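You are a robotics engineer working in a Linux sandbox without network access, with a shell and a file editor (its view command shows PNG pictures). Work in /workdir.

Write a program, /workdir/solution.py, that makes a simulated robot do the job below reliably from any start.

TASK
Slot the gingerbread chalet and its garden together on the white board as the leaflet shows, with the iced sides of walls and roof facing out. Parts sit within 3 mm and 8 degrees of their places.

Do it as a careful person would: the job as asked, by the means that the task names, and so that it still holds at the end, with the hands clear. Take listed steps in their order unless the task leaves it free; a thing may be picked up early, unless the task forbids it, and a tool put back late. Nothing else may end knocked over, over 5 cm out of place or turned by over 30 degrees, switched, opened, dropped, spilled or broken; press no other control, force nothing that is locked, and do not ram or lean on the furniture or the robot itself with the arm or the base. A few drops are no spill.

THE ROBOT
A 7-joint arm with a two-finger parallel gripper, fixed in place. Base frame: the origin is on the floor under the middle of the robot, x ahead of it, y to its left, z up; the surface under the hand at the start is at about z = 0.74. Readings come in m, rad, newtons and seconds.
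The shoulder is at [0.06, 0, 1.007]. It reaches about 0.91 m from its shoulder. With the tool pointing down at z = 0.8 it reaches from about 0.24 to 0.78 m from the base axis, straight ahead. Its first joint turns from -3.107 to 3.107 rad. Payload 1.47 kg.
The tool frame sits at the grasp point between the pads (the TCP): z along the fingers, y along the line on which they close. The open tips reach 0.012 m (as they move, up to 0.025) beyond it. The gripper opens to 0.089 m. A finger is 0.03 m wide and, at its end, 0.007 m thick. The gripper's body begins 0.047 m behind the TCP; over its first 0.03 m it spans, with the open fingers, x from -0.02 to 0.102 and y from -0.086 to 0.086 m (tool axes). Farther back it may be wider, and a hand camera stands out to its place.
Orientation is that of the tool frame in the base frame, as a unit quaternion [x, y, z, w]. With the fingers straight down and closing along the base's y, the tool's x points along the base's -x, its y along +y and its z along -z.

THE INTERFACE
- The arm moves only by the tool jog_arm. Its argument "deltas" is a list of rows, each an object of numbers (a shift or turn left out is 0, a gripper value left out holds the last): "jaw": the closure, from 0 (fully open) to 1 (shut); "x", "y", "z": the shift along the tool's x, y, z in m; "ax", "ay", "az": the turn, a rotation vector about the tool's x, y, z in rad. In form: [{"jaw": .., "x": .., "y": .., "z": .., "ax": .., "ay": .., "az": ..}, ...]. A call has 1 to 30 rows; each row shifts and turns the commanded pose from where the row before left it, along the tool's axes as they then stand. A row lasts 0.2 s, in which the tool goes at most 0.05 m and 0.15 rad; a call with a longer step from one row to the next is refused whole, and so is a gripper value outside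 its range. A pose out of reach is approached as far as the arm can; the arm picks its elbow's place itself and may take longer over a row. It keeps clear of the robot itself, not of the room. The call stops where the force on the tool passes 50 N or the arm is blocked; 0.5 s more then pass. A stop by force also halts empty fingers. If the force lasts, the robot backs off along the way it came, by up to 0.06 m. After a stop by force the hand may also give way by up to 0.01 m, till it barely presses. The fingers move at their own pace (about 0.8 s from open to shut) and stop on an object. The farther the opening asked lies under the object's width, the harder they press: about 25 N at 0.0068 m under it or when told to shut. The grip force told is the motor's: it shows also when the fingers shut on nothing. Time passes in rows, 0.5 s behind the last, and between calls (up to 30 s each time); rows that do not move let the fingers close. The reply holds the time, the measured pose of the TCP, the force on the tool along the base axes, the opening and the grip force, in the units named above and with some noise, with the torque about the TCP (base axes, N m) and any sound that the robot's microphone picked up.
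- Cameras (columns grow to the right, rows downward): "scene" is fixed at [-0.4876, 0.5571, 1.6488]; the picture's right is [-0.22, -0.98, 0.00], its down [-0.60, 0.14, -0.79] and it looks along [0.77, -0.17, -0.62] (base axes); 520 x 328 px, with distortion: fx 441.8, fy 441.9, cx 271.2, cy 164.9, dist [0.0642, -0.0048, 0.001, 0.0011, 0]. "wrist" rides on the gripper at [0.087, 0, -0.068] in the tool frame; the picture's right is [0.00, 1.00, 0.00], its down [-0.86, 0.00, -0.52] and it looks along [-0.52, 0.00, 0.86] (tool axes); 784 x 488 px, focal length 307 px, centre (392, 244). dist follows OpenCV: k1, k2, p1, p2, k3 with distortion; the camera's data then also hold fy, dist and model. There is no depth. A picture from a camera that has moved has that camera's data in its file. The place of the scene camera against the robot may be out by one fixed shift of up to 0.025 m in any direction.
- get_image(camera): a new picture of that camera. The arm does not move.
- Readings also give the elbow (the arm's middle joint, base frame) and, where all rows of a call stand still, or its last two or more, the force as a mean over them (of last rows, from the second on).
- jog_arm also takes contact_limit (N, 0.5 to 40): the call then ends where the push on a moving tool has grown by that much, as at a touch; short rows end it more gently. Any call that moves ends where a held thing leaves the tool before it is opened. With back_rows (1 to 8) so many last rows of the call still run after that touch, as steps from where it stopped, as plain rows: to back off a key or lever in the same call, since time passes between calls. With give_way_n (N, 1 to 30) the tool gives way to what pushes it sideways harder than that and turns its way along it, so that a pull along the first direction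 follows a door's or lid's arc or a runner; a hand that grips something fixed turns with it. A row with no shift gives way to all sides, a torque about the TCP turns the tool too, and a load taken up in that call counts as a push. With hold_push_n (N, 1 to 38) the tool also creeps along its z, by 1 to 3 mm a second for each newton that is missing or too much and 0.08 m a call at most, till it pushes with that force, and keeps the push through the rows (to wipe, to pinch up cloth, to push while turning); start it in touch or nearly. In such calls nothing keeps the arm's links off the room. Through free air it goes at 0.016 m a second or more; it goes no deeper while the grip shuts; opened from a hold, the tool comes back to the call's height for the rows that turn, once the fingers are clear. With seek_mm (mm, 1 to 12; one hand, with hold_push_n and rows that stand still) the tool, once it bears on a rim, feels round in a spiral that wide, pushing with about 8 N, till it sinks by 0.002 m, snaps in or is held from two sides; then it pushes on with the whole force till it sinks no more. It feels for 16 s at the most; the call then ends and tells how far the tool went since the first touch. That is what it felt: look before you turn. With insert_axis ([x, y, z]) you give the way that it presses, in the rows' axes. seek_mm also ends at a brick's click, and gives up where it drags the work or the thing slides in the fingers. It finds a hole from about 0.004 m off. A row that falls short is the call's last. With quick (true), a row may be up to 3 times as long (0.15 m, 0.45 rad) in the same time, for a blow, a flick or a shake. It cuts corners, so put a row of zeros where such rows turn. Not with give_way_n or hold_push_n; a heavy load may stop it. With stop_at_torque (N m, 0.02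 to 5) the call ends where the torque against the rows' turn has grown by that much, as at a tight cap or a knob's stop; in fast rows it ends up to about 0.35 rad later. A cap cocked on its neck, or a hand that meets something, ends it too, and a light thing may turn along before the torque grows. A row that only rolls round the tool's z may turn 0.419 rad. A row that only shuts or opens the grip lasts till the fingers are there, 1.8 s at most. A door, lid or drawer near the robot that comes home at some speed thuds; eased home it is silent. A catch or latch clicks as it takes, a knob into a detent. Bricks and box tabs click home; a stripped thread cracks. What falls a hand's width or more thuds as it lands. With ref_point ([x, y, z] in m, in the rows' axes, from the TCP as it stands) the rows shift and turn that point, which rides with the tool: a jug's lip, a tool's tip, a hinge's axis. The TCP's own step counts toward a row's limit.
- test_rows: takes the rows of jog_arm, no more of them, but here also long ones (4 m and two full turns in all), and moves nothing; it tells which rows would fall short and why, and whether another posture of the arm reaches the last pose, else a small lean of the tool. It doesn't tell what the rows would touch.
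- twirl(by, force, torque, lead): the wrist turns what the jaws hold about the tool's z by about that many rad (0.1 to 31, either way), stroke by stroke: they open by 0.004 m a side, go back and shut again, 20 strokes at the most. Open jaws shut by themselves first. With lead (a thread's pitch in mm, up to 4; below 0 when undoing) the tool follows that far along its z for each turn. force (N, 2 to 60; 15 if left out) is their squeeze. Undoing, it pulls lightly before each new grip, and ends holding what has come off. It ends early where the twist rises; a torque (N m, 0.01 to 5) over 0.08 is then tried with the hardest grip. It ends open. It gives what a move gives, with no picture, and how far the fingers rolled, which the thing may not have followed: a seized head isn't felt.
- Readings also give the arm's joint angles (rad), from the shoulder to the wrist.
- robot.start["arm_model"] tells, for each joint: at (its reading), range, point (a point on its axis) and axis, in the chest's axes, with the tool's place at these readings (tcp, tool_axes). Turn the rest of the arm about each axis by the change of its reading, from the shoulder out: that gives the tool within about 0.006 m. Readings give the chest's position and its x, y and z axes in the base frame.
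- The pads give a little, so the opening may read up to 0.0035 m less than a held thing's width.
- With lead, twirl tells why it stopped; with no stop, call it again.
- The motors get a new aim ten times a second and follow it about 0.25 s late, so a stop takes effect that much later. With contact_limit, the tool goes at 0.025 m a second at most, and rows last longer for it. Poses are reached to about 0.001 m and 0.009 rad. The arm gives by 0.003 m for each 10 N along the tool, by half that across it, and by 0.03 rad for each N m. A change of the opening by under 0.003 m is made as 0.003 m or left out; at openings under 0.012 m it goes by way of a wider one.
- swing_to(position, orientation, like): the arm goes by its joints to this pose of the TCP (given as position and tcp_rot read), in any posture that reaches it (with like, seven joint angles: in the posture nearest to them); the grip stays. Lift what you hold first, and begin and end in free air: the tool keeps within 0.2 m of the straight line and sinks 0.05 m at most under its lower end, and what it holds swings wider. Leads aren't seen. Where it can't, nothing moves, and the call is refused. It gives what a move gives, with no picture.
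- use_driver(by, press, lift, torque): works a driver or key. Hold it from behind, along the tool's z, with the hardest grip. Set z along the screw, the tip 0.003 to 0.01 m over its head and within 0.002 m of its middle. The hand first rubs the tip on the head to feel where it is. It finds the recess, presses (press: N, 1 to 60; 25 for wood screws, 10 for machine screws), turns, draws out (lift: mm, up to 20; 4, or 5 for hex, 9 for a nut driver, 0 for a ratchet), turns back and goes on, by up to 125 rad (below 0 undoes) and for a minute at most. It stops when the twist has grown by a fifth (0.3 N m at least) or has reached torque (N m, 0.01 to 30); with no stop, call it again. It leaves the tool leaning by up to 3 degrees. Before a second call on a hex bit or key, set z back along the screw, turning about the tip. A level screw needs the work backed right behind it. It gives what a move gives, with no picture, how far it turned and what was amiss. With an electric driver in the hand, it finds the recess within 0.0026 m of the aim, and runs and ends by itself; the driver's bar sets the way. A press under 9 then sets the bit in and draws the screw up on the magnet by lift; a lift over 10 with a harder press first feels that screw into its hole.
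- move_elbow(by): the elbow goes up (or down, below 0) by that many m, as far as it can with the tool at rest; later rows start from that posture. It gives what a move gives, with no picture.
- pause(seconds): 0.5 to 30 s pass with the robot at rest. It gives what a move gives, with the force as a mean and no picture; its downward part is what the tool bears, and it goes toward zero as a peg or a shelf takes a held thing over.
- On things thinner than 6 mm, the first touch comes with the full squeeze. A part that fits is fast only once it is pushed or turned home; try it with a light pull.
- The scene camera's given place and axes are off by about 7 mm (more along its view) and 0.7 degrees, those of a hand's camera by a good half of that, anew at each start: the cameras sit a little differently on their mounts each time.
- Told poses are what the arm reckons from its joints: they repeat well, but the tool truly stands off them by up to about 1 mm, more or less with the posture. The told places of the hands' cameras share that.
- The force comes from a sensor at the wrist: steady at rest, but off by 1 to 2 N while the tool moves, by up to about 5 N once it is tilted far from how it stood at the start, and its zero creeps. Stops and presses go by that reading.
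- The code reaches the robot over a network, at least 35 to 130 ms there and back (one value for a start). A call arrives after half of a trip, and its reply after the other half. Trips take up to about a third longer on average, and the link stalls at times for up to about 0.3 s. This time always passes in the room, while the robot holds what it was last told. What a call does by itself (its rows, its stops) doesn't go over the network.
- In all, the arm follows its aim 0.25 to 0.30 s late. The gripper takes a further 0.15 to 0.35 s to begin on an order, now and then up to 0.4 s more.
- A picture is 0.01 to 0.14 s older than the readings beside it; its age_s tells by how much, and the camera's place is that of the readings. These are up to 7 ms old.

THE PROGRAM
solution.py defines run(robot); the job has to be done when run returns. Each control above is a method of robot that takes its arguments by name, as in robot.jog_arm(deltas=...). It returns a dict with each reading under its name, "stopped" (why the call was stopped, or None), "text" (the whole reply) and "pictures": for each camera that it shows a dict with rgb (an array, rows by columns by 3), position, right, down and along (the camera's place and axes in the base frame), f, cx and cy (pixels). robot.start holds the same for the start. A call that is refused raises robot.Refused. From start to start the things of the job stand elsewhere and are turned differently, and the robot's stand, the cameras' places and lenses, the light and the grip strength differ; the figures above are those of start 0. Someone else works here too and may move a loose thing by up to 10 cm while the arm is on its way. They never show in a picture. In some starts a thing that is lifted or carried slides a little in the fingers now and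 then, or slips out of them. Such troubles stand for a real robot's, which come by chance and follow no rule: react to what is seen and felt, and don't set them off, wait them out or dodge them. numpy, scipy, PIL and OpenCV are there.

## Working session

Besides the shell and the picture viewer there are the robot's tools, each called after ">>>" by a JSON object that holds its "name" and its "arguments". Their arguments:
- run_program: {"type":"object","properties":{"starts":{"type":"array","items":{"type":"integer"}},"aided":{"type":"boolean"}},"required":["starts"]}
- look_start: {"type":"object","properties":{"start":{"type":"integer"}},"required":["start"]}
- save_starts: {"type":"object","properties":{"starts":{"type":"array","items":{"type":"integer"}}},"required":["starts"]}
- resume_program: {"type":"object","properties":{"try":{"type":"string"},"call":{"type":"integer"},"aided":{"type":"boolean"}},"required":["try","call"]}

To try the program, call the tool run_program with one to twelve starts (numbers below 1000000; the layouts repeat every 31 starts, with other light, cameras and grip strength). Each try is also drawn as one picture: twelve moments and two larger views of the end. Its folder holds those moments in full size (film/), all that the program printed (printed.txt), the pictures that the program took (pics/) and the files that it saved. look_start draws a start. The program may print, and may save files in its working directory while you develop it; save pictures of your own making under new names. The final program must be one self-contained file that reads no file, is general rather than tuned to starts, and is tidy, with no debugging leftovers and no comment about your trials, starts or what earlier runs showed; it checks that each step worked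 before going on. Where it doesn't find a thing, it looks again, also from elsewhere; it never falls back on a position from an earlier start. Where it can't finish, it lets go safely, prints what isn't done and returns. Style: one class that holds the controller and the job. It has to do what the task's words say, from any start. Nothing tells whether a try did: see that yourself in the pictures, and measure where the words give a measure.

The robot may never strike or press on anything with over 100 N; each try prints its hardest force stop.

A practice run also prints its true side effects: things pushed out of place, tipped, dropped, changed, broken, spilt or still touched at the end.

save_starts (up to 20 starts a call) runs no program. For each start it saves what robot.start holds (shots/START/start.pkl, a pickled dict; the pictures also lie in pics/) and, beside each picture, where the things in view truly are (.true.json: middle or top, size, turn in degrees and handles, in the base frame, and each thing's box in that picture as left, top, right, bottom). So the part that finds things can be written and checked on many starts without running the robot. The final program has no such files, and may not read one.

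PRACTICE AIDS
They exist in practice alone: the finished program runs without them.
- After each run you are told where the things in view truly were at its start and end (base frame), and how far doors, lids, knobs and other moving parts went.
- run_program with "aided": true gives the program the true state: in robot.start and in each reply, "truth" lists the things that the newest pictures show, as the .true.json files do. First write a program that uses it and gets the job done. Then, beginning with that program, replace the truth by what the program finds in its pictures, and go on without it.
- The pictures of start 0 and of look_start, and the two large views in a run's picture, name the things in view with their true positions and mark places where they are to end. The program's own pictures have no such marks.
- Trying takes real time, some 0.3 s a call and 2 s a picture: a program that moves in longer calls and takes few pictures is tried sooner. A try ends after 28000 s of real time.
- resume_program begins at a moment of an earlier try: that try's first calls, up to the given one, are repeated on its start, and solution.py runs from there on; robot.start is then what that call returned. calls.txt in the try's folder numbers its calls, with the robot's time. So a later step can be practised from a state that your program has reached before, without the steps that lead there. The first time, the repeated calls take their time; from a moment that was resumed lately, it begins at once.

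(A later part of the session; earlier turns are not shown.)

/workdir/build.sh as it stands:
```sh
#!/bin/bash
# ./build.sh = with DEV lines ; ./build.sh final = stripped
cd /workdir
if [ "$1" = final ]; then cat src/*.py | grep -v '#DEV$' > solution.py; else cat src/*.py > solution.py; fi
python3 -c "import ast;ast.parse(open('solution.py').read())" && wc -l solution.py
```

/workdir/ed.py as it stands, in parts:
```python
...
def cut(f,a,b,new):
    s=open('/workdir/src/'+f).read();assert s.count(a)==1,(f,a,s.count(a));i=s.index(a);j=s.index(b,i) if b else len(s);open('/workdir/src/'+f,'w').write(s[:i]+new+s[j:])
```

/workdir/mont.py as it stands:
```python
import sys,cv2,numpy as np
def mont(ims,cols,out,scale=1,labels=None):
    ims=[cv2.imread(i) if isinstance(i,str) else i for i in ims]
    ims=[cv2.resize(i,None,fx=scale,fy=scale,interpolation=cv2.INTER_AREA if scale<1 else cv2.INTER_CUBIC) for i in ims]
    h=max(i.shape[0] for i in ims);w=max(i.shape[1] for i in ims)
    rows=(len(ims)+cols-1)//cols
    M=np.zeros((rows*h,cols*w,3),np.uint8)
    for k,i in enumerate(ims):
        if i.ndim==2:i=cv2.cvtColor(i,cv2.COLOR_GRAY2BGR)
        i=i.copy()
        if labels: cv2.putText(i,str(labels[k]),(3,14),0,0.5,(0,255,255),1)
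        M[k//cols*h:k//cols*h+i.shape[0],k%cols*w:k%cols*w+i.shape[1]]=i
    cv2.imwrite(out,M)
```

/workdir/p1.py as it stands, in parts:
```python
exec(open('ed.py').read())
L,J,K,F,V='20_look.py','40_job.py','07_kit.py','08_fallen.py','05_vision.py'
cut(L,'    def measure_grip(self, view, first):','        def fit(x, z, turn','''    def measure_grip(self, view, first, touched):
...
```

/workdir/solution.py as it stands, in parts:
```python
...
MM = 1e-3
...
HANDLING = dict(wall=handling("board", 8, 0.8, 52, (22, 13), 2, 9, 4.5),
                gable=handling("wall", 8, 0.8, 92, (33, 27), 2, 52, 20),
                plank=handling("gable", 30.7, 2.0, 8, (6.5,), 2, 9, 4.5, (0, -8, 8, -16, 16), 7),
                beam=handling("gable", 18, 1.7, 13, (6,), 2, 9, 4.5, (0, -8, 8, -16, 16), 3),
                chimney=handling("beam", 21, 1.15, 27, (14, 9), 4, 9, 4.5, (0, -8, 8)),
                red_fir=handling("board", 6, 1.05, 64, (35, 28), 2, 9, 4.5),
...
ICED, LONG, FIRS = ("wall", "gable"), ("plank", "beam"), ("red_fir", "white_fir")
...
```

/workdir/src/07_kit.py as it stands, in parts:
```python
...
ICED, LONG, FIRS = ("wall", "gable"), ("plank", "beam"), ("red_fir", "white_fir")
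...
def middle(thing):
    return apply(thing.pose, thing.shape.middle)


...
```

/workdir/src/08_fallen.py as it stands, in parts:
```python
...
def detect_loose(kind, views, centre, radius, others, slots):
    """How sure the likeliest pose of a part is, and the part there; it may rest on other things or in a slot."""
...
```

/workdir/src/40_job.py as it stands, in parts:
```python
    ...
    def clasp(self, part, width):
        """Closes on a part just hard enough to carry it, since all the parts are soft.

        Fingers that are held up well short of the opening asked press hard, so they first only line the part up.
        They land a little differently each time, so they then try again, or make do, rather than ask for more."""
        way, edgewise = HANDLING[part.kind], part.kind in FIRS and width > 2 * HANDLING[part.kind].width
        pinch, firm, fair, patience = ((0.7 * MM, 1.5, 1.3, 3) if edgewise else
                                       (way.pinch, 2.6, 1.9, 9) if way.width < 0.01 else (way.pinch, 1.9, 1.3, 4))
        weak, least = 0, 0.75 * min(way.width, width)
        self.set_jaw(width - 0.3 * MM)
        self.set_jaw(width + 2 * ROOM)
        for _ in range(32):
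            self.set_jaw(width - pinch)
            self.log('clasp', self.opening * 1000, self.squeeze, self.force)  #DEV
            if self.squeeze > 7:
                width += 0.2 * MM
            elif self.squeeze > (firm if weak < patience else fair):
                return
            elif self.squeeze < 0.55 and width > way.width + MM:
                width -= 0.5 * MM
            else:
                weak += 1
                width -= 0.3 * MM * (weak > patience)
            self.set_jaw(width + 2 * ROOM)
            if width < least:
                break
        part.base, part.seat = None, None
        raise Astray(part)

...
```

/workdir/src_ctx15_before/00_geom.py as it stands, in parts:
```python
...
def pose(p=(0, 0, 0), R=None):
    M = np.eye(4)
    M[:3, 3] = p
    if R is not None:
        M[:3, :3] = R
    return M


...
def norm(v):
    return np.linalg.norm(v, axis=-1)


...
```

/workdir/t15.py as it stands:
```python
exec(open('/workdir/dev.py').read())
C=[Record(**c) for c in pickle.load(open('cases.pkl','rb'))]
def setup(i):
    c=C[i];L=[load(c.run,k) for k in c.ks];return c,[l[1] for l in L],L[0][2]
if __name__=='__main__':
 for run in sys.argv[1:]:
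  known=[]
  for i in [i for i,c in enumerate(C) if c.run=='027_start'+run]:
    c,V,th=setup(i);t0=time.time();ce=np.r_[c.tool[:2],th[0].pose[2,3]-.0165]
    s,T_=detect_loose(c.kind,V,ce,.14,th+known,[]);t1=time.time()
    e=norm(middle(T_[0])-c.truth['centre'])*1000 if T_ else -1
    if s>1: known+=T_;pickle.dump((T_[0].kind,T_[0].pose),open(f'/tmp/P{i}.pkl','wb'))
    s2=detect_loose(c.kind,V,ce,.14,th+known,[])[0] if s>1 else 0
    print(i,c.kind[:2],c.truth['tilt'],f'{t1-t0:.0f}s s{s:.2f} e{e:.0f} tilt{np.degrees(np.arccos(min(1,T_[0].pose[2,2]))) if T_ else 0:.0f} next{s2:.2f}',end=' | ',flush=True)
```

```bash
cd /workdir && cat > t87.py <<'EOF'
import sys
mode=sys.argv[1];__name__='x'
exec(open('/workdir/t15.py').read())
if mode=='old': propped=lambda *a:True
for run in sorted({c.run for c in C}):
  known=[]
  for i in [i for i,c in enumerate(C) if c.run==run and c.kind in LONG]:
    c,V,th=setup(i);ce=np.r_[c.tool[:2],th[0].pose[2,3]-.0165]
    s,T_=detect_loose(c.kind,V,ce,.14,th+known,[])
    e=norm(middle(T_[0])-c.truth['centre'])*1000 if T_ else -1
    if s>1: known+=T_
    print(i,c.kind[:2],c.truth['tilt'],f's{s:.2f} e{e:.0f} t{np.degrees(np.arccos(min(1,T_[0].pose[2,2]))) if T_ else 0:.0f}',end=' | ',flush=True)
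print()
EOF
(OMP_NUM_THREADS=1 python3 t87.py old > /tmp/old.txt 2>&1 &) ; OMP_NUM_THREADS=1 python3 t87.py new > /tmp/new.txt 2>&1; sleep 5; cat /tmp/old.txt /tmp/new.txt
```

```text
0 pl 29 s1.21 e1 t31 | 1 pl 0 s1.22 e1 t6 | 2 be 0 s1.16 e1 t0 | 5 pl 30 s1.23 e1 t31 | 6 pl 180 s1.37 e1 t0 | 7 be 21 s1.27 e1 t20 | 16 pl 29 s1.21 e1 t32 | 17 pl 30 s1.22 e1 t33 | 18 be 180 s1.24 e2 t0 | 21 pl 180 s1.38 e1 t0 | 22 pl 180 s1.37 e1 t0 | 23 pl 180 s1.33 e1 t0 | 24 pl 52 s0.96 e9 t56 | 10 pl 145 s1.28 e1 t35 | 11 pl 146 s1.24 e88 t15 | 12 pl 147 s1.31 e100 t11 | 13 pl 168 s1.23 e112 t12 | 
0 pl 29 s1.21 e1 t31 | 1 pl 0 s1.22 e1 t6 | 2 be 0 s1.16 e1 t0 | 5 pl 30 s1.23 e1 t31 | 6 pl 180 s1.37 e1 t0 | 7 be 21 s1.27 e1 t20 | 16 pl 29 s1.21 e1 t32 | 17 pl 30 s1.22 e1 t33 | 18 be 180 s1.24 e2 t0 | 21 pl 180 s1.38 e1 t0 | 22 pl 180 s1.37 e1 t0 | 23 pl 180 s1.33 e1 t0 | 24 pl 52 s0.96 e9 t56 | 10 pl 145 s1.28 e1 t35 | 11 pl 146 s1.24 e88 t15 | 12 pl 147 s1.31 e100 t11 | 13 pl 168 s1.23 e112 t12 | 
```

```bash
cd /workdir && python3 - <<'EOF'
exec(open('/workdir/ed.py').read())
cut('40_job.py','''        way, edgewise = HANDLING''','''        weak, least = 0''','''        way, flat = HANDLING[part.kind], part.kind in ICED + FIRS
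        pinch, firm, fair, patience = ((0.7 * MM, 1.5, 1.3, 3) if flat and width > 2 * way.width else
                                       (way.pinch, 2.6, 1.9, 9) if flat else (way.pinch, 1.9, 1.3, 4))
''')
EOF
./build.sh final; awk 'length>120{print FILENAME": "FNR": "length}' solution.py; grep -nE 'DEV|truth|pickle|open\(|self\.log|versus|checkpoint' solution.py; python3 -m pyflakes solution.py 2>&1 | head; python3 - <<'EOF'
import ast,re
s=open('/workdir/solution.py').read();t=ast.parse(s)
names=[n.name for n in ast.walk(t) if isinstance(n,(ast.FunctionDef,ast.ClassDef))]+[x.id for n in t.body if isinstance(n,ast.Assign) for tg in n.targets for x in ast.walk(tg) if isinstance(x,ast.Name)]
print('unused',[n for n in names if len(re.findall(r'\b'+n+r'\b',s))<2])
import builtins,symtable
g={};exec(compile(s,'solution.py','exec'),g)
def walk(tb):
    for sym in tb.get_symbols():
        if sym.is_global() and sym.is_referenced() and sym.get_name() not in g and not hasattr(builtins,sym.get_name()): print('undefined',tb.get_name(),sym.get_name())
        if tb.get_type()=='function' and sym.is_local() and not sym.is_referenced() and sym.get_name()!='_' and not sym.is_parameter() and not any(sym.get_name() in c.get_identifiers() for c in tb.get_children()): print('unused local',tb.get_name(),sym.get_name())
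    for c in tb.get_children(): walk(c)
walk(symtable.symtable(s,'s','exec'))
EOF
cp solution.py final_058.py; cp -r src src_ctx15a; md5sum solution.py; df -h /workdir | tail -1
```

```text
2253 solution.py
python3.13: No module named pyflakes
unused []
undefined top a
undefined top s
undefined top y
undefined top w
undefined top x
undefined top kind
undefined top tilt
undefined top row
unused local octagon r
unused local prism_faces out
unused local genexpr k
unused local genexpr k
unused local rounded arc
unused local roof_peg down
unused local roof_peg out
unused local hand_eye wobble
unused local colour_score eyes
unused local colour_score total
unused local slot_darkness slots
unused local outline_grips foot
unused local laying axis
unused local likely_frames dots
unused local detect_loose judge
unused local detect_loose upright
unused local take_posture shares
unused local find_board frame
unused local sweep tilt
unused local takes area
unused local plan area
unused local press top
unused local put_back lying
unused local steps_left taken
unused local inspect shows
9f80c8e3f8a32bdc215bdee100f3ef35  solution.py
/dev/vda        252G   25G   57G  31% /
```

>>> {"name": "run_program", "arguments": {"starts": [391,392,393,394,395,396,397,398,399,400,401,402]}}

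```text
start 391: the program ran to its end; ended at 2473 s after 1740 calls; force stops 0; side effects: none; picture: runs/058_start391/film.png
truly, at the start (base frame, m): gingerbread board middle [0.23, 0.402, 0.748], turned -42.0 degrees; gingerbread side wall middle [0.012, 0.505, 0.783], turned -43.0 degrees; gingerbread gable middle [0.073, 0.57, 0.798], turned -43.0 degrees; gingerbread side wall middle [0.042, 0.538, 0.783], turned -43.0 degrees; gingerbread gable middle [0.104, 0.603, 0.798], turned -43.0 degrees; gingerbread roof plank middle [0.388, 0.097, 0.744], turned 44.0 degrees; gingerbread roof plank middle [0.401, 0.207, 0.744], turned 46.0 degrees; gingerbread roof plank middle [0.418, 0.271, 0.744], turned 46.0 degrees; gingerbread roof plank middle [0.536, 0.323, 0.744], turned 104.0 degrees; sugar ridge beam middle [0.619, 0.406, 0.746], turned 47.0 degrees; red-dotted fir half middle [0.184, 0.677, 0.789], turned -46.0 degrees; white-dotted fir half middle [0.233, 0.627, 0.784], turned -46.0 degrees; red-dotted fir half middle [0.281, 0.577, 0.789], turned -46.0 degrees; white-dotted fir half middle [0.33, 0.527, 0.784], turned -46.0 degrees; gingerbread chimney middle [0.425, 0.573, 0.759], turned -53.0 degrees; marzipan toadstool middle [0.341, 0.192, 0.759], turned 50.0 degrees
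truly, at the end (base frame, m): gingerbread board middle [0.229, 0.402, 0.748], turned -42.0 degrees; gingerbread side wall middle [0.212, 0.452, 0.777], turned -132.0 degrees; gingerbread gable middle [0.218, 0.391, 0.802], turned -42.0 degrees; gingerbread side wall middle [0.28, 0.391, 0.777], turned 48.0 degrees; gingerbread gable middle [0.274, 0.453, 0.802], turned 138.0 degrees; gingerbread roof plank middle [0.266, 0.404, 0.834], turned -42.0 degrees; gingerbread roof plank middle [0.226, 0.44, 0.834], turned 138.0 degrees; gingerbread roof plank middle [0.287, 0.385, 0.819], turned 138.0 degrees; gingerbread roof plank middle [0.204, 0.459, 0.819], turned 138.0 degrees; sugar ridge beam middle [0.246, 0.422, 0.845], turned -42.0 degrees; red-dotted fir half middle [0.26, 0.291, 0.783], turned 139.0 degrees; white-dotted fir half middle [0.116, 0.421, 0.788], turned 48.0 degrees; red-dotted fir half middle [0.116, 0.421, 0.783], turned -42.0 degrees; white-dotted fir half middle [0.26, 0.291, 0.788], turned -131.0 degrees; gingerbread chimney middle [0.246, 0.422, 0.862], turned -41.0 degrees; marzipan toadstool middle [0.208, 0.325, 0.766], turned -173.0 degrees
the plank is not where it was
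the red_fir slipped out of the fingers
the red_fir slipped out of the fingers
the white_fir slipped out of the fingers
done

start 392: the program ran to its end; ended at 1355 s after 1115 calls; force stops 0; side effects: none; picture: runs/058_start392/film.png
truly, at the start (base frame, m): gingerbread board middle [0.334, 0.342, 0.748], turned -43.0 degrees; gingerbread side wall middle [0.088, 0.465, 0.783], turned -56.0 degrees; gingerbread gable middle [0.162, 0.515, 0.798], turned -56.0 degrees; gingerbread side wall middle [0.125, 0.49, 0.783], turned -56.0 degrees; gingerbread gable middle [0.199, 0.541, 0.798], turned -56.0 degrees; gingerbread roof plank middle [0.306, 0.17, 0.744], turned -131.0 degrees; gingerbread roof plank middle [0.443, 0.079, 0.744], turned 24.0 degrees; gingerbread roof plank middle [0.495, 0.185, 0.744], turned 46.0 degrees; gingerbread roof plank middle [0.598, 0.325, 0.744], turned -154.0 degrees; sugar ridge beam middle [0.625, 0.165, 0.746], turned 36.0 degrees; red-dotted fir half middle [0.267, 0.638, 0.789], turned -44.0 degrees; white-dotted fir half middle [0.317, 0.589, 0.784], turned -44.0 degrees; red-dotted fir half middle [0.367, 0.54, 0.789], turned -44.0 degrees; white-dotted fir half middle [0.417, 0.491, 0.784], turned -44.0 degrees; gingerbread chimney middle [0.262, 0.19, 0.767], turned -164.0 degrees; marzipan toadstool middle [0.659, 0.238, 0.759], turned -110.0 degrees
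truly, at the end (base frame, m): gingerbread board middle [0.334, 0.342, 0.748], turned -43.0 degrees; gingerbread side wall middle [0.318, 0.392, 0.777], turned -133.0 degrees; gingerbread gable middle [0.322, 0.329, 0.802], turned -43.0 degrees; gingerbread gable middle [0.38, 0.391, 0.802], turned 137.0 degrees; gingerbread roof plank middle [0.371, 0.342, 0.834], turned -43.0 degrees; gingerbread roof plank middle [0.391, 0.322, 0.819], turned -43.0 degrees; gingerbread roof plank middle [0.31, 0.398, 0.819], turned 137.0 degrees; gingerbread roof plank middle [0.331, 0.379, 0.834], turned -43.0 degrees; sugar ridge beam middle [0.351, 0.361, 0.845], turned -43.0 degrees; red-dotted fir half middle [0.362, 0.23, 0.783], turned -43.0 degrees; white-dotted fir half middle [0.22, 0.363, 0.788], turned -134.0 degrees; red-dotted fir half middle [0.221, 0.363, 0.783], turned -43.0 degrees; white-dotted fir half middle [0.362, 0.23, 0.788], turned -133.0 degrees; gingerbread chimney middle [0.351, 0.36, 0.862], turned 47.0 degrees; marzipan toadstool middle [0.31, 0.265, 0.766], turned -33.0 degrees; fir holder middle [0.37, 0.537, 0.751], turned -44.0 degrees
the plank slipped out of the fingers
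done

start 393: the program ran to its end; ended at 2021 s after 1652 calls; force stops 0; side effects: none; picture: runs/058_start393/film.png
truly, at the start (base frame, m): gingerbread board middle [0.386, -0.082, 0.748], turned -99.0 degrees; gingerbread side wall middle [0.329, 0.186, 0.783], turned -89.0 degrees; gingerbread gable middle [0.419, 0.187, 0.798], turned -89.0 degrees; gingerbread side wall middle [0.374, 0.187, 0.783], turned -89.0 degrees; gingerbread gable middle [0.464, 0.188, 0.798], turned -89.0 degrees; gingerbread roof plank middle [0.296, -0.309, 0.744], turned -1.0 degrees; gingerbread roof plank middle [0.353, -0.338, 0.744], turned -173.0 degrees; gingerbread roof plank middle [0.434, -0.335, 0.744], turned -3.0 degrees; gingerbread roof plank middle [0.534, -0.311, 0.744], turned 7.0 degrees; sugar ridge beam middle [0.714, -0.362, 0.746], turned 166.0 degrees; red-dotted fir half middle [0.555, 0.172, 0.789], turned -83.0 degrees; white-dotted fir half middle [0.564, 0.103, 0.784], turned -83.0 degrees; red-dotted fir half middle [0.573, 0.033, 0.789], turned -83.0 degrees; white-dotted fir half middle [0.581, -0.036, 0.784], turned -83.0 degrees; gingerbread chimney middle [0.626, -0.258, 0.759], turned 148.0 degrees; marzipan toadstool middle [0.654, 0.056, 0.759], turned 10.0 degrees
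truly, at the end (base frame, m): gingerbread board middle [0.386, -0.082, 0.748], turned -99.0 degrees; gingerbread side wall middle [0.404, -0.132, 0.777], turned -9.0 degrees; gingerbread gable middle [0.452, -0.093, 0.802], turned 81.0 degrees; gingerbread side wall middle [0.418, -0.041, 0.777], turned 171.0 degrees; gingerbread gable middle [0.369, -0.08, 0.802], turned -99.0 degrees; gingerbread roof plank middle [0.406, -0.113, 0.834], turned 81.0 degrees; gingerbread roof plank middle [0.414, -0.06, 0.834], turned -99.0 degrees; gingerbread roof plank middle [0.402, -0.141, 0.819], turned 81.0 degrees; gingerbread roof plank middle [0.419, -0.031, 0.819], turned 81.0 degrees; sugar ridge beam middle [0.411, -0.086, 0.845], turned 81.0 degrees; red-dotted fir half middle [0.34, 0.023, 0.783], turned 81.0 degrees; white-dotted fir half middle [0.34, 0.023, 0.788], turned 171.0 degrees; red-dotted fir half middle [0.31, -0.168, 0.783], turned -99.0 degrees; white-dotted fir half middle [0.31, -0.168, 0.788], turned 172.0 degrees; gingerbread chimney middle [0.412, -0.086, 0.862], turned 171.0 degrees; marzipan toadstool middle [0.309, -0.106, 0.766], turned -56.0 degrees
the plank is not where it was
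the plank does not go in
done

start 394: the program ran to its end; ended at 1405 s after 1127 calls; force stops 0; side effects: none; picture: runs/058_start394/film.png
truly, at the start (base frame, m): gingerbread board middle [0.423, 0.063, 0.748], turned -89.0 degrees; gingerbread side wall middle [0.384, 0.328, 0.783], turned -97.0 degrees; gingerbread gable middle [0.473, 0.317, 0.798], turned -97.0 degrees; gingerbread side wall middle [0.429, 0.323, 0.783], turned -97.0 degrees; gingerbread gable middle [0.518, 0.312, 0.798], turned -97.0 degrees; gingerbread roof plank middle [0.307, -0.205, 0.744], turned -7.0 degrees; gingerbread roof plank middle [0.367, -0.165, 0.744], turned 3.0 degrees; gingerbread roof plank middle [0.545, -0.159, 0.744], turned 3.0 degrees; gingerbread roof plank middle [0.465, -0.183, 0.744], turned 1.0 degrees; sugar ridge beam middle [0.632, -0.243, 0.746], turned 33.0 degrees; red-dotted fir half middle [0.638, 0.33, 0.789], turned -91.0 degrees; white-dotted fir half middle [0.636, 0.26, 0.784], turned -91.0 degrees; red-dotted fir half middle [0.635, 0.19, 0.789], turned -91.0 degrees; white-dotted fir half middle [0.633, 0.12, 0.784], turned -91.0 degrees; gingerbread chimney middle [0.411, -0.162, 0.75], turned 102.0 degrees; marzipan toadstool middle [0.652, -0.143, 0.759], turned 16.0 degrees
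truly, at the end (base frame, m): gingerbread board middle [0.423, 0.063, 0.748], turned -89.0 degrees; gingerbread side wall middle [0.447, 0.109, 0.777], turned -179.0 degrees; gingerbread gable middle [0.406, 0.062, 0.802], turned -89.0 degrees; gingerbread side wall middle [0.449, 0.018, 0.777], turned 1.0 degrees; gingerbread gable middle [0.49, 0.064, 0.802], turned 91.0 degrees; gingerbread roof plank middle [0.45, 0.008, 0.819], turned -89.0 degrees; gingerbread roof plank middle [0.449, 0.036, 0.834], turned -89.0 degrees; gingerbread roof plank middle [0.448, 0.119, 0.819], turned 91.0 degrees; gingerbread roof plank middle [0.448, 0.09, 0.834], turned -89.0 degrees; sugar ridge beam middle [0.449, 0.063, 0.845], turned 91.0 degrees; red-dotted fir half middle [0.363, -0.035, 0.783], turned -89.0 degrees; white-dotted fir half middle [0.358, 0.158, 0.788], turned -179.0 degrees; red-dotted fir half middle [0.358, 0.159, 0.783], turned -89.0 degrees; white-dotted fir half middle [0.363, -0.035, 0.788], turned -178.0 degrees; gingerbread chimney middle [0.449, 0.062, 0.862], turned -89.0 degrees; marzipan toadstool middle [0.352, 0.026, 0.766], turned 77.0 degrees
done

start 395: the program ran to its end; ended at 1189 s after 975 calls; force stops 0; side effects: none; picture: runs/058_start395/film.png
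truly, at the start (base frame, m): gingerbread board middle [0.461, 0.373, 0.748], turned -46.0 degrees; gingerbread side wall middle [0.216, 0.475, 0.783], turned -49.0 degrees; gingerbread gable middle [0.284, 0.534, 0.798], turned -49.0 degrees; gingerbread side wall middle [0.25, 0.504, 0.783], turned -49.0 degrees; gingerbread gable middle [0.318, 0.564, 0.798], turned -49.0 degrees; gingerbread roof plank middle [0.598, -0.003, 0.744], turned -143.0 degrees; gingerbread roof plank middle [0.542, 0.15, 0.744], turned 40.0 degrees; gingerbread roof plank middle [0.622, 0.171, 0.744], turned 31.0 degrees; gingerbread roof plank middle [0.683, 0.255, 0.744], turned 40.0 degrees; sugar ridge beam middle [0.77, 0.306, 0.746], turned 79.0 degrees; red-dotted fir half middle [0.419, 0.638, 0.789], turned -45.0 degrees; white-dotted fir half middle [0.468, 0.588, 0.784], turned -45.0 degrees; red-dotted fir half middle [0.518, 0.539, 0.789], turned -45.0 degrees; white-dotted fir half middle [0.567, 0.489, 0.784], turned -45.0 degrees; gingerbread chimney middle [0.443, 0.689, 0.759], turned 62.0 degrees; marzipan toadstool middle [0.382, 0.607, 0.759], turned 85.0 degrees
truly, at the end (base frame, m): gingerbread board middle [0.461, 0.373, 0.748], turned -46.0 degrees; gingerbread side wall middle [0.511, 0.357, 0.777], turned 44.0 degrees; gingerbread gable middle [0.448, 0.362, 0.802], turned -46.0 degrees; gingerbread side wall middle [0.447, 0.424, 0.777], turned -136.0 degrees; gingerbread gable middle [0.509, 0.42, 0.802], turned 134.0 degrees; gingerbread roof plank middle [0.498, 0.372, 0.834], turned 134.0 degrees; gingerbread roof plank middle [0.517, 0.351, 0.819], turned 134.0 degrees; gingerbread roof plank middle [0.44, 0.431, 0.819], turned 134.0 degrees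; gingerbread roof plank middle [0.46, 0.41, 0.834], turned 134.0 degrees; sugar ridge beam middle [0.478, 0.391, 0.845], turned 134.0 degrees; red-dotted fir half middle [0.484, 0.26, 0.783], turned -46.0 degrees; white-dotted fir half middle [0.484, 0.259, 0.788], turned -136.0 degrees; red-dotted fir half middle [0.349, 0.399, 0.783], turned -46.0 degrees; white-dotted fir half middle [0.349, 0.399, 0.788], turned -136.0 degrees; gingerbread chimney middle [0.478, 0.391, 0.862], turned -47.0 degrees; marzipan toadstool middle [0.434, 0.297, 0.766], turned 97.0 degrees
done

start 396: the program ran to its end; ended at 1884 s after 1355 calls; force stops 0; side effects: none; picture: runs/058_start396/film.png
truly, at the start (base frame, m): gingerbread board middle [0.377, 0.357, 0.748], turned -46.0 degrees; gingerbread side wall middle [0.179, 0.505, 0.783], turned -49.0 degrees; gingerbread gable middle [0.247, 0.564, 0.798], turned -49.0 degrees; gingerbread side wall middle [0.213, 0.534, 0.783], turned -49.0 degrees; gingerbread gable middle [0.281, 0.594, 0.798], turned -49.0 degrees; gingerbread roof plank middle [0.483, 0.106, 0.744], turned -131.0 degrees; gingerbread roof plank middle [0.546, 0.185, 0.744], turned -119.0 degrees; gingerbread roof plank middle [0.702, 0.332, 0.744], turned -125.0 degrees; gingerbread roof plank middle [0.607, 0.228, 0.744], turned 40.0 degrees; sugar ridge beam middle [0.635, 0.287, 0.746], turned -138.0 degrees; red-dotted fir half middle [0.34, 0.686, 0.789], turned -46.0 degrees; white-dotted fir half middle [0.388, 0.635, 0.784], turned -46.0 degrees; red-dotted fir half middle [0.437, 0.585, 0.789], turned -46.0 degrees; white-dotted fir half middle [0.485, 0.534, 0.784], turned -46.0 degrees; gingerbread chimney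 middle [0.615, 0.385, 0.759], turned -155.0 degrees; marzipan toadstool middle [0.69, 0.382, 0.759], turned 100.0 degrees
truly, at the end (base frame, m): gingerbread board middle [0.377, 0.357, 0.748], turned -46.0 degrees; gingerbread gable middle [0.365, 0.346, 0.802], turned -46.0 degrees; gingerbread side wall middle [0.363, 0.408, 0.777], turned -136.0 degrees; gingerbread gable middle [0.425, 0.404, 0.802], turned 134.0 degrees; gingerbread roof plank middle [0.376, 0.395, 0.834], turned 134.0 degrees; gingerbread roof plank middle [0.434, 0.335, 0.819], turned -46.0 degrees; gingerbread roof plank middle [0.414, 0.356, 0.834], turned 134.0 degrees; gingerbread roof plank middle [0.356, 0.415, 0.819], turned -46.0 degrees; sugar ridge beam middle [0.396, 0.375, 0.845], turned 134.0 degrees; red-dotted fir half middle [0.4, 0.245, 0.783], turned -46.0 degrees; white-dotted fir half middle [0.4, 0.244, 0.788], turned -136.0 degrees; red-dotted fir half middle [0.265, 0.384, 0.783], turned -47.0 degrees; white-dotted fir half middle [0.265, 0.384, 0.788], turned -137.0 degrees; gingerbread chimney middle [0.396, 0.375, 0.862], turned -46.0 degrees; marzipan toadstool middle [0.35, 0.282, 0.766], turned 48.0 degrees; fir holder middle [0.44, 0.581, 0.751], turned -46.0 degrees
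the toadstool is not where it was
the toadstool slipped out of the fingers
the chimney is not where it was
done

start 397: the program ran to its end; ended at 1563 s after 1314 calls; force stops 0; side effects: none; picture: runs/058_start397/film.png
truly, at the start (base frame, m): gingerbread board middle [0.287, 0.383, 0.748], turned 140.0 degrees; gingerbread side wall middle [0.047, 0.501, 0.783], turned -43.0 degrees; gingerbread gable middle [0.108, 0.567, 0.798], turned -43.0 degrees; gingerbread side wall middle [0.078, 0.534, 0.783], turned -43.0 degrees; gingerbread gable middle [0.139, 0.6, 0.798], turned -43.0 degrees; gingerbread roof plank middle [0.428, 0.129, 0.744], turned 32.0 degrees; gingerbread roof plank middle [0.461, 0.193, 0.744], turned 39.0 degrees; gingerbread roof plank middle [0.49, 0.266, 0.744], turned 49.0 degrees; gingerbread roof plank middle [0.533, 0.314, 0.744], turned 37.0 degrees; sugar ridge beam middle [0.617, 0.389, 0.746], turned -66.0 degrees; red-dotted fir half middle [0.329, 0.673, 0.789], turned -49.0 degrees; white-dotted fir half middle [0.376, 0.62, 0.784], turned -49.0 degrees; red-dotted fir half middle [0.422, 0.568, 0.789], turned -49.0 degrees; white-dotted fir half middle [0.468, 0.515, 0.784], turned -49.0 degrees; gingerbread chimney middle [0.36, 0.72, 0.75], turned 43.0 degrees; marzipan toadstool middle [0.463, 0.388, 0.759], turned 91.0 degrees
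truly, at the end (base frame, m): gingerbread board middle [0.287, 0.383, 0.748], turned 140.0 degrees; gingerbread side wall middle [0.236, 0.394, 0.777], turned -130.0 degrees; gingerbread gable middle [0.299, 0.396, 0.802], turned 140.0 degrees; gingerbread side wall middle [0.306, 0.335, 0.777], turned 50.0 degrees; gingerbread gable middle [0.244, 0.332, 0.802], turned -40.0 degrees; gingerbread roof plank middle [0.251, 0.382, 0.834], turned -40.0 degrees; gingerbread roof plank middle [0.314, 0.329, 0.819], turned -40.0 degrees; gingerbread roof plank middle [0.292, 0.347, 0.834], turned 140.0 degrees; gingerbread roof plank middle [0.229, 0.4, 0.819], turned -40.0 degrees; sugar ridge beam middle [0.272, 0.364, 0.845], turned -40.0 degrees; red-dotted fir half middle [0.253, 0.494, 0.783], turned 139.0 degrees; white-dotted fir half middle [0.253, 0.494, 0.788], turned -131.0 degrees; red-dotted fir half middle [0.401, 0.368, 0.783], turned 140.0 degrees; white-dotted fir half middle [0.401, 0.368, 0.788], turned -130.0 degrees; gingerbread chimney middle [0.272, 0.365, 0.862], turned 50.0 degrees; marzipan toadstool middle [0.306, 0.462, 0.766], turned 51.0 degrees
done

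start 398: the program ran to its end; ended at 1378 s after 1105 calls; force stops 0; side effects: none; picture: runs/058_start398/film.png
truly, at the start (base frame, m): gingerbread board middle [0.396, 0.257, 0.748], turned -129.0 degrees; gingerbread side wall middle [0.201, 0.346, 0.783], turned -39.0 degrees; gingerbread gable middle [0.257, 0.416, 0.798], turned -39.0 degrees; gingerbread side wall middle [0.229, 0.381, 0.783], turned -39.0 degrees; gingerbread gable middle [0.285, 0.452, 0.798], turned -39.0 degrees; gingerbread roof plank middle [0.456, 0.039, 0.744], turned 46.0 degrees; gingerbread roof plank middle [0.55, 0.058, 0.744], turned 41.0 degrees; gingerbread roof plank middle [0.62, 0.082, 0.744], turned 44.0 degrees; gingerbread roof plank middle [0.74, 0.218, 0.744], turned 172.0 degrees; sugar ridge beam middle [0.663, 0.116, 0.746], turned -144.0 degrees; red-dotted fir half middle [0.379, 0.548, 0.789], turned -40.0 degrees; white-dotted fir half middle [0.433, 0.503, 0.784], turned -40.0 degrees; red-dotted fir half middle [0.486, 0.458, 0.789], turned -40.0 degrees; white-dotted fir half middle [0.54, 0.413, 0.784], turned -40.0 degrees; gingerbread chimney middle [0.602, 0.102, 0.767], turned 162.0 degrees; marzipan toadstool middle [0.614, 0.181, 0.759], turned -101.0 degrees
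truly, at the end (base frame, m): gingerbread board middle [0.396, 0.257, 0.748], turned -129.0 degrees; gingerbread side wall middle [0.444, 0.276, 0.777], turned 141.0 degrees; gingerbread gable middle [0.448, 0.214, 0.802], turned 51.0 degrees; gingerbread side wall middle [0.386, 0.205, 0.777], turned -39.0 degrees; gingerbread gable middle [0.382, 0.268, 0.802], turned -129.0 degrees; gingerbread roof plank middle [0.432, 0.262, 0.834], turned -129.0 degrees; gingerbread roof plank middle [0.45, 0.284, 0.819], turned -129.0 degrees; gingerbread roof plank middle [0.398, 0.22, 0.834], turned -129.0 degrees; gingerbread roof plank middle [0.38, 0.198, 0.819], turned -129.0 degrees; sugar ridge beam middle [0.415, 0.241, 0.845], turned 51.0 degrees; red-dotted fir half middle [0.409, 0.372, 0.783], turned 51.0 degrees; white-dotted fir half middle [0.409, 0.372, 0.788], turned -39.0 degrees; red-dotted fir half middle [0.286, 0.221, 0.783], turned -130.0 degrees; white-dotted fir half middle [0.286, 0.221, 0.788], turned -39.0 degrees; gingerbread chimney middle [0.415, 0.241, 0.862], turned -39.0 degrees; marzipan toadstool middle [0.317, 0.274, 0.766], turned -81.0 degrees
done

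start 399: the program ran to its end; ended at 1699 s after 1302 calls; force stops 0; side effects: none; picture: runs/058_start399/film.png
truly, at the start (base frame, m): gingerbread board middle [0.401, -0.059, 0.748], turned -92.0 degrees; gingerbread side wall middle [0.373, 0.167, 0.783], turned -81.0 degrees; gingerbread gable middle [0.462, 0.181, 0.798], turned -81.0 degrees; gingerbread side wall middle [0.418, 0.174, 0.783], turned -81.0 degrees; gingerbread gable middle [0.507, 0.188, 0.798], turned -81.0 degrees; gingerbread roof plank middle [0.299, -0.291, 0.744], turned 0.0 degrees; gingerbread roof plank middle [0.364, -0.325, 0.744], turned -8.0 degrees; gingerbread roof plank middle [0.424, -0.297, 0.744], turned 4.0 degrees; gingerbread roof plank middle [0.547, -0.28, 0.744], turned 73.0 degrees; sugar ridge beam middle [0.526, -0.417, 0.746], turned -137.0 degrees; red-dotted fir half middle [0.615, 0.155, 0.789], turned -83.0 degrees; white-dotted fir half middle [0.624, 0.085, 0.784], turned -83.0 degrees; red-dotted fir half middle [0.632, 0.016, 0.789], turned -83.0 degrees; white-dotted fir half middle [0.64, -0.054, 0.784], turned -83.0 degrees; gingerbread chimney middle [0.362, -0.293, 0.767], turned 55.0 degrees; marzipan toadstool middle [0.653, -0.231, 0.759], turned -128.0 degrees
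truly, at the end (base frame, m): gingerbread board middle [0.401, -0.059, 0.748], turned -92.0 degrees; gingerbread side wall middle [0.425, -0.105, 0.777], turned -1.0 degrees; gingerbread gable middle [0.384, -0.058, 0.802], turned -92.0 degrees; gingerbread side wall middle [0.428, -0.013, 0.777], turned 179.0 degrees; gingerbread gable middle [0.468, -0.06, 0.802], turned 88.0 degrees; gingerbread roof plank middle [0.427, -0.032, 0.834], turned 88.0 degrees; gingerbread roof plank middle [0.426, -0.086, 0.834], turned 88.0 degrees; gingerbread roof plank middle [0.427, -0.003, 0.819], turned 88.0 degrees; gingerbread roof plank middle [0.425, -0.115, 0.819], turned 88.0 degrees; sugar ridge beam middle [0.427, -0.059, 0.845], turned -92.0 degrees; red-dotted fir half middle [0.342, 0.04, 0.783], turned 88.0 degrees; white-dotted fir half middle [0.342, 0.04, 0.788], turned -2.0 degrees; red-dotted fir half middle [0.337, -0.154, 0.783], turned -92.0 degrees; white-dotted fir half middle [0.337, -0.153, 0.788], turned 178.0 degrees; gingerbread chimney middle [0.426, -0.059, 0.862], turned -91.0 degrees; marzipan toadstool middle [0.328, -0.093, 0.766], turned -39.0 degrees
the plank slipped out of the fingers
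the plank is not where it was
done

start 400: the program ran to its end; ended at 1779 s after 1204 calls; force stops 0; side effects: none; picture: runs/058_start400/film.png
truly, at the start (base frame, m): gingerbread board middle [0.427, 0.068, 0.748], turned -94.0 degrees; gingerbread side wall middle [0.327, 0.3, 0.783], turned -82.0 degrees; gingerbread gable middle [0.416, 0.313, 0.798], turned -82.0 degrees; gingerbread side wall middle [0.371, 0.306, 0.783], turned -82.0 degrees; gingerbread gable middle [0.46, 0.319, 0.798], turned -82.0 degrees; gingerbread roof plank middle [0.272, -0.084, 0.744], turned 10.0 degrees; gingerbread roof plank middle [0.303, -0.269, 0.744], turned -162.0 degrees; gingerbread roof plank middle [0.391, -0.182, 0.744], turned -9.0 degrees; gingerbread roof plank middle [0.554, -0.14, 0.744], turned 91.0 degrees; sugar ridge beam middle [0.705, -0.167, 0.746], turned -82.0 degrees; red-dotted fir half middle [0.601, 0.336, 0.789], turned -88.0 degrees; white-dotted fir half middle [0.604, 0.266, 0.784], turned -88.0 degrees; red-dotted fir half middle [0.607, 0.196, 0.789], turned -88.0 degrees; white-dotted fir half middle [0.609, 0.127, 0.784], turned -88.0 degrees; gingerbread chimney middle [0.395, -0.232, 0.767], turned -105.0 degrees; marzipan toadstool middle [0.507, -0.187, 0.759], turned 60.0 degrees
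truly, at the end (base frame, m): gingerbread board middle [0.426, 0.068, 0.748], turned -94.0 degrees; gingerbread side wall middle [0.454, 0.112, 0.777], turned 176.0 degrees; gingerbread gable middle [0.41, 0.069, 0.802], turned -94.0 degrees; gingerbread side wall middle [0.448, 0.02, 0.777], turned -4.0 degrees; gingerbread gable middle [0.493, 0.064, 0.802], turned 86.0 degrees; gingerbread roof plank middle [0.455, 0.122, 0.819], turned 86.0 degrees; gingerbread roof plank middle [0.453, 0.093, 0.834], turned -94.0 degrees; gingerbread roof plank middle [0.45, 0.04, 0.834], turned -94.0 degrees; gingerbread roof plank middle [0.447, 0.011, 0.819], turned 86.0 degrees; sugar ridge beam middle [0.452, 0.066, 0.845], turned -94.0 degrees; red-dotted fir half middle [0.358, -0.025, 0.783], turned -94.0 degrees; white-dotted fir half middle [0.371, 0.168, 0.788], turned -4.0 degrees; red-dotted fir half middle [0.371, 0.169, 0.783], turned -94.0 degrees; white-dotted fir half middle [0.358, -0.024, 0.788], turned -4.0 degrees; gingerbread chimney middle [0.399, 0.221, 0.756], turned -135.0 degrees; marzipan toadstool middle [0.352, 0.037, 0.766], turned -156.0 degrees
the chimney is not where it was
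the chimney is not where it was
the chimney is not where it was
the chimney is not where it was
the chimney is not where it was
the chimney is not where it was
the chimney is not where it was
the chimney is not where it was
not done: chimney

start 401: the program ran to its end; ended at 1198 s after 1008 calls; force stops 0; side effects: none; picture: runs/058_start401/film.png
truly, at the start (base frame, m): gingerbread board middle [0.447, 0.077, 0.748], turned -89.0 degrees; gingerbread side wall middle [0.349, 0.305, 0.783], turned -86.0 degrees; gingerbread gable middle [0.439, 0.312, 0.798], turned -86.0 degrees; gingerbread side wall middle [0.394, 0.308, 0.783], turned -86.0 degrees; gingerbread gable middle [0.484, 0.315, 0.798], turned -86.0 degrees; gingerbread roof plank middle [0.313, -0.179, 0.744], turned 178.0 degrees; gingerbread roof plank middle [0.293, -0.003, 0.744], turned 176.0 degrees; gingerbread roof plank middle [0.637, -0.195, 0.744], turned -10.0 degrees; gingerbread roof plank middle [0.425, -0.132, 0.744], turned 131.0 degrees; sugar ridge beam middle [0.537, -0.157, 0.746], turned 4.0 degrees; red-dotted fir half middle [0.597, 0.305, 0.789], turned -90.0 degrees; white-dotted fir half middle [0.597, 0.235, 0.784], turned -90.0 degrees; red-dotted fir half middle [0.597, 0.165, 0.789], turned -90.0 degrees; white-dotted fir half middle [0.597, 0.095, 0.784], turned -90.0 degrees; gingerbread chimney middle [0.658, -0.071, 0.759], turned -103.0 degrees; marzipan toadstool middle [0.657, 0.16, 0.759], turned -117.0 degrees
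truly, at the end (base frame, m): gingerbread board middle [0.447, 0.077, 0.748], turned -89.0 degrees; gingerbread side wall middle [0.472, 0.123, 0.777], turned -179.0 degrees; gingerbread gable middle [0.431, 0.077, 0.802], turned -89.0 degrees; gingerbread gable middle [0.515, 0.078, 0.802], turned 91.0 degrees; gingerbread roof plank middle [0.473, 0.05, 0.834], turned 91.0 degrees; gingerbread roof plank middle [0.473, 0.022, 0.819], turned -89.0 degrees; gingerbread roof plank middle [0.472, 0.104, 0.834], turned -89.0 degrees; gingerbread roof plank middle [0.471, 0.133, 0.819], turned 91.0 degrees; sugar ridge beam middle [0.473, 0.077, 0.845], turned -89.0 degrees; red-dotted fir half middle [0.386, -0.02, 0.783], turned -89.0 degrees; white-dotted fir half middle [0.384, 0.173, 0.788], turned -179.0 degrees; red-dotted fir half middle [0.384, 0.173, 0.783], turned -89.0 degrees; white-dotted fir half middle [0.386, -0.02, 0.788], turned 1.0 degrees; gingerbread chimney middle [0.473, 0.077, 0.862], turned 91.0 degrees; marzipan toadstool middle [0.376, 0.04, 0.766], turned -54.0 degrees; fir holder middle [0.597, 0.16, 0.751], turned -90.0 degrees
done

start 402: the program ran to its end; ended at 1475 s after 1126 calls; force stops 0; side effects: none; picture: runs/058_start402/film.png
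truly, at the start (base frame, m): gingerbread board middle [0.477, 0.297, 0.748], turned -45.0 degrees; gingerbread side wall middle [0.276, 0.479, 0.783], turned -45.0 degrees; gingerbread gable middle [0.34, 0.543, 0.798], turned -45.0 degrees; gingerbread side wall middle [0.308, 0.511, 0.783], turned -45.0 degrees; gingerbread gable middle [0.371, 0.574, 0.798], turned -45.0 degrees; gingerbread roof plank middle [0.564, 0.059, 0.744], turned -113.0 degrees; gingerbread roof plank middle [0.619, 0.114, 0.744], turned 45.0 degrees; gingerbread roof plank middle [0.667, 0.17, 0.744], turned 45.0 degrees; gingerbread roof plank middle [0.796, 0.253, 0.744], turned 54.0 degrees; sugar ridge beam middle [0.787, 0.158, 0.746], turned -125.0 degrees; red-dotted fir half middle [0.448, 0.617, 0.789], turned -48.0 degrees; white-dotted fir half middle [0.494, 0.564, 0.784], turned -48.0 degrees; red-dotted fir half middle [0.541, 0.512, 0.789], turned -48.0 degrees; white-dotted fir half middle [0.587, 0.459, 0.784], turned -48.0 degrees; gingerbread chimney middle [0.577, 0.416, 0.759], turned -134.0 degrees; marzipan toadstool middle [0.672, 0.255, 0.759], turned 138.0 degrees
truly, at the end (base frame, m): gingerbread board middle [0.477, 0.297, 0.748], turned -45.0 degrees; gingerbread side wall middle [0.528, 0.282, 0.777], turned 45.0 degrees; gingerbread gable middle [0.466, 0.285, 0.802], turned -45.0 degrees; gingerbread side wall middle [0.463, 0.347, 0.777], turned -135.0 degrees; gingerbread gable middle [0.525, 0.344, 0.802], turned 135.0 degrees; gingerbread roof plank middle [0.477, 0.334, 0.834], turned -46.0 degrees; gingerbread roof plank middle [0.457, 0.354, 0.819], turned 134.0 degrees; gingerbread roof plank middle [0.535, 0.275, 0.819], turned 135.0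 degrees; gingerbread roof plank middle [0.514, 0.295, 0.834], turned 135.0 degrees; sugar ridge beam middle [0.496, 0.314, 0.845], turned -45.0 degrees; red-dotted fir half middle [0.502, 0.184, 0.783], turned -45.0 degrees; white-dotted fir half middle [0.502, 0.184, 0.788], turned -135.0 degrees; red-dotted fir half middle [0.364, 0.322, 0.783], turned -45.0 degrees; white-dotted fir half middle [0.365, 0.322, 0.788], turned -135.0 degrees; gingerbread chimney middle [0.496, 0.315, 0.862], turned 135.0 degrees; marzipan toadstool middle [0.451, 0.22, 0.766], turned 96.0 degrees
the plank is not where it was
done
```

```bash
cd /workdir; cat t69.py; head -c 900 t70.py; cat pm.py; ls runs/058_start400/pics | wc -l
```

```text
exec(open('/workdir/dev.py').read())
E={322:"376 241 135|w326 256 777 -135|g388 253 802 135|g329 194 802 -45|p319 262 819 135|p398 184 819 135|p339 242 834 -45|p378 204 834 135|b359 224 845 135|r489 216 783 -45|h489 215 788 45|r352 353 783 -45|h352 353 788 -135|c359 225 862 -45|t402 317 766 0",
323:"337 373 -43|w321 423 777 -133|g325 361 802 -43|w388 360 777 47|g383 422 802 137|p313 429 819 137|p374 373 834 -43|p334 410 834 -43|p395 354 819 -43|b355 392 845 -43|r365 261 783 -43|h224 395 788 -134|r224 395 783 -43|h365 261 788 47|c355 392 862 47|t314 296 766 0",
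324:"443 76 -89|w467 123 777 -179|g426 76 802 -89|w469 31 777 1|g510 78 802 91|p469 50 834 91|p468 133 819 91|p470 21 819 -89|p468 104 834 91|b469 77 845 -89|r378 172 783 91|h378 171 788 -179|r383 -23 783 91|h383 -22 788 -179|c469 76 862 -178|t371 38 766 0",
325:"298 339 -146|w350 344 777 124|g288 354 802 -146|w274 293 777 -56|g335 284 802 34|p334 333 834 -146|p289 304 834 -146|p358 350 819 -146|p266 288 819 -146|b312 319 845 -146|r183 336 783 -146|h343 444 788 -56|r343 444 783 -146|h183 336 788 -56|c312 320 862 34|t228 378 766 0",
326:"415 302 -143|w466 309 777 127|g455 248 802 37|w392 254 777 -53|g404 315 802 -143|p451 298 834 37|p474 314 819 -143|p408 266 834 37|p385 248 819 -143|b429 281 845 -143|r300 293 783 -143|h300 293 788 -53|r455 410 783 -143|h456 410 788 -53|c429 281 862 -143|t342 338 766 0",
327:"329 428 -45|w315 478 777 -135|g318 416 802 -45|w380 413 777 45|g377 475 802 135|p328 465 834 -45|p387 406 819 -45|p367 427 834 -45|p308 485 819 135|b348 446 845 135|r354 315 783 -45|h353 315 788 -135|r216 453 783 -45|h216 453 788 -135|c348 446 862 -45|t303 351 766 0",
328:"325 299 -52|w316 351 777 -142|g311 289 802 -52|w373 278 777 38|g378 341 802 128|p328 337 834 -52|p310 359 819 128|p379 271 819 128|p361 294 834 -52|b345 316 845 -52|r335 184 783 -52|h216 338 788 -142|r217 337 783 -52|h335 184 788 38|c345 316 862 38|t290 226 766 0",
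329:"230 402 -42|w212 451 777 -132|g218 389 802 -42|w281 390 777 48|g274 452 802 138|p266 403 834 -42|p287 383 819 138|p204 457 819 138|p226 439 834 138|b246 420 845 -42|r261 290 783 -42|h116 420 788 -132|r116 420 783 -42|h261 290 788 -132|c246 420 862 -42|t208 324 766 0",
330:"334 342 -43|w318 391 777 -133|g323 329 802 -43|w385 328 777 47|g380 390 802 137|p371 342 834 -43|p311 397 819 -43|p392 322 819 137|p332 378 834 -43|b352 360 845 -43|r362 230 783 -43|h221 363 788 -134|r221 363 783 -43|h363 230 788 46|c352 360 862 137|t311 265 766 0",
331:"386 -80 -99|w404 -130 777 -9|g369 -78 802 -99|w418 -39 777 171|g452 -91 802 81|p407 -111 834 81|p415 -58 834 -99|p403 -139 819 -99|p419 -29 819 81|b412 -84 845 81|r340 25 783 81|h340 25 788 171|r310 -166 783 81|h310 -166 788 -9|c412 -84 862 -9|t310 -105 766 0",
332:"423 63 -89|w447 110 777 -178|g406 63 802 -89|w449 18 777 2|g490 65 802 91|p449 9 819 -89|p448 37 834 -89|p446 120 819 91|p447 91 834 -89|b448 64 845 91|r362 -35 783 -89|h358 158 788 -179|r358 159 783 -89|h362 -35 788 -179|c448 64 862 1|t351 26 766 0",
333:"461 373 -46|w511 358 777 44|g509 420 802 134|w447 424 777 -136|g448 362 802 -46|p498 372 834 134|p460 411 834 134|p517 351 819 134|p440 431 819 134|b479 391 845 134|r483 260 783 -46|h483 259 788 -136|r349 399 783 -46|h349 399 788 -136|c480 391 862 -46|t434 297 766 0"}
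K=dict(w='wall',g='gable',p='plank',b='beam',r='red_fir',h='white_fir',c='chimney',t='toadstool');SY=dict(w=360,g=360,p=180,b=180,r=180,h=180,c=90,t=1)
def check(E):
  for n,s in E.items():
    s=s.split('|');x,y,a=map(float,s[0].split());B=pose([x*MM,y*MM,.756],rot(0,0,np.radians(a)));out=[]
    for e in s[1:]:
        k=K[e[0]];*c,yaw=map(float,e[1:].split());yaw+=90*(k in LONG)
        d,M=min(((norm(apply(B@m,SHAPES[k].middle)*1000-c),B@m) for _,kk,ms in STEPS if kk==k for m in ms),key=lambda z:z[0])
        t=(yaw-np.degrees(np.arctan2(M[1,0],M[0,0]))+SY[e[0]]/2)%SY[e[0]]-SY[e[0]]/2;out.append((round(d,1),round(abs(t)),k))
    print(n,len(out),'parts; worst mm',float(max(out)[0]),"deg",max(o[1] for o in out))
if __name__=='__main__': check(E)
from t69 import *
check({334:"377 357 -46|w363 408 777 -135|g365 345 802 -46|w427 342 777 44|g425 404 802 134|p377 394 834 135|p434 335 819 -45|p415 356 834 135|p356 414 819 -45|b396 375 845 134|r400 245 783 -46|h400 245 788 -136|r265 384 783 -46|h266 384 788 -136|c396 375 862 44|t351 282 766 0",
336:"396 257 -129|w444 277 777 141|g448 215 802 51|w386 206 777 -39|g383 268 802 -129|p450 285 819 -129|p380 198 819 -129|p398 221 834 -129|p432 262 834 51|b415 241 845 51|r410 372 783 51|h410 371 788 -39|r287 221 783 -129|h287 221 788 -39|c415 241 862 141|t317 275 766 0",
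337:"401 -59 -92|w425 -106 777 -2|g385 -59 802 -92|w428 -14 777 178|g469 -61 802 88|p428 -33 834 88|p427 -87 834 -92|p425 -116 819 88|p429 -5 819 88|b427 -60 845 -92|r342 40 783 88|h342 40 788 -2|r336 -154 783 88|h336 -154 788 179|c427 -61 862 -91|t329 -93 766 0",
338:"427 68 -94|w455 113 777 176|g410 70 802 -94|w449 21 777 -4import glob,os,sys,re,cv2,numpy as np
from mont import mont
def pics(run):
    fs=sorted(glob.glob(f'/workdir/runs/{run}/pics/*.png'),key=lambda f:int(os.path.basename(f).split('_')[0]))
    cs=[l.split() for l in open(f'/workdir/runs/{run}/calls.txt') if 'get_image' in l]
    fs=fs[-len(cs):]
    return [(int(c[0]),float(c[1]),f) for c,f in zip(cs,fs)]
if __name__=='__main__':
    run,t0,t1=sys.argv[1],float(sys.argv[2]),float(sys.argv[3]);s=float(sys.argv[4]) if len(sys.argv)>4 else .4
    every=int(sys.argv[5]) if len(sys.argv)>5 else 1
    P=[p for p in pics(run) if t0<=p[1]<=t1][::every]
    ims=[np.clip(cv2.imread(p[2])*1.4,0,255).astype(np.uint8) for p in P]
    mont(ims,max(1,int(1600/(784*s))),'/workdir/v/a.png',s,[f'{p[0]}@{p[1]}' for p in P]);print(len(P))
336
```

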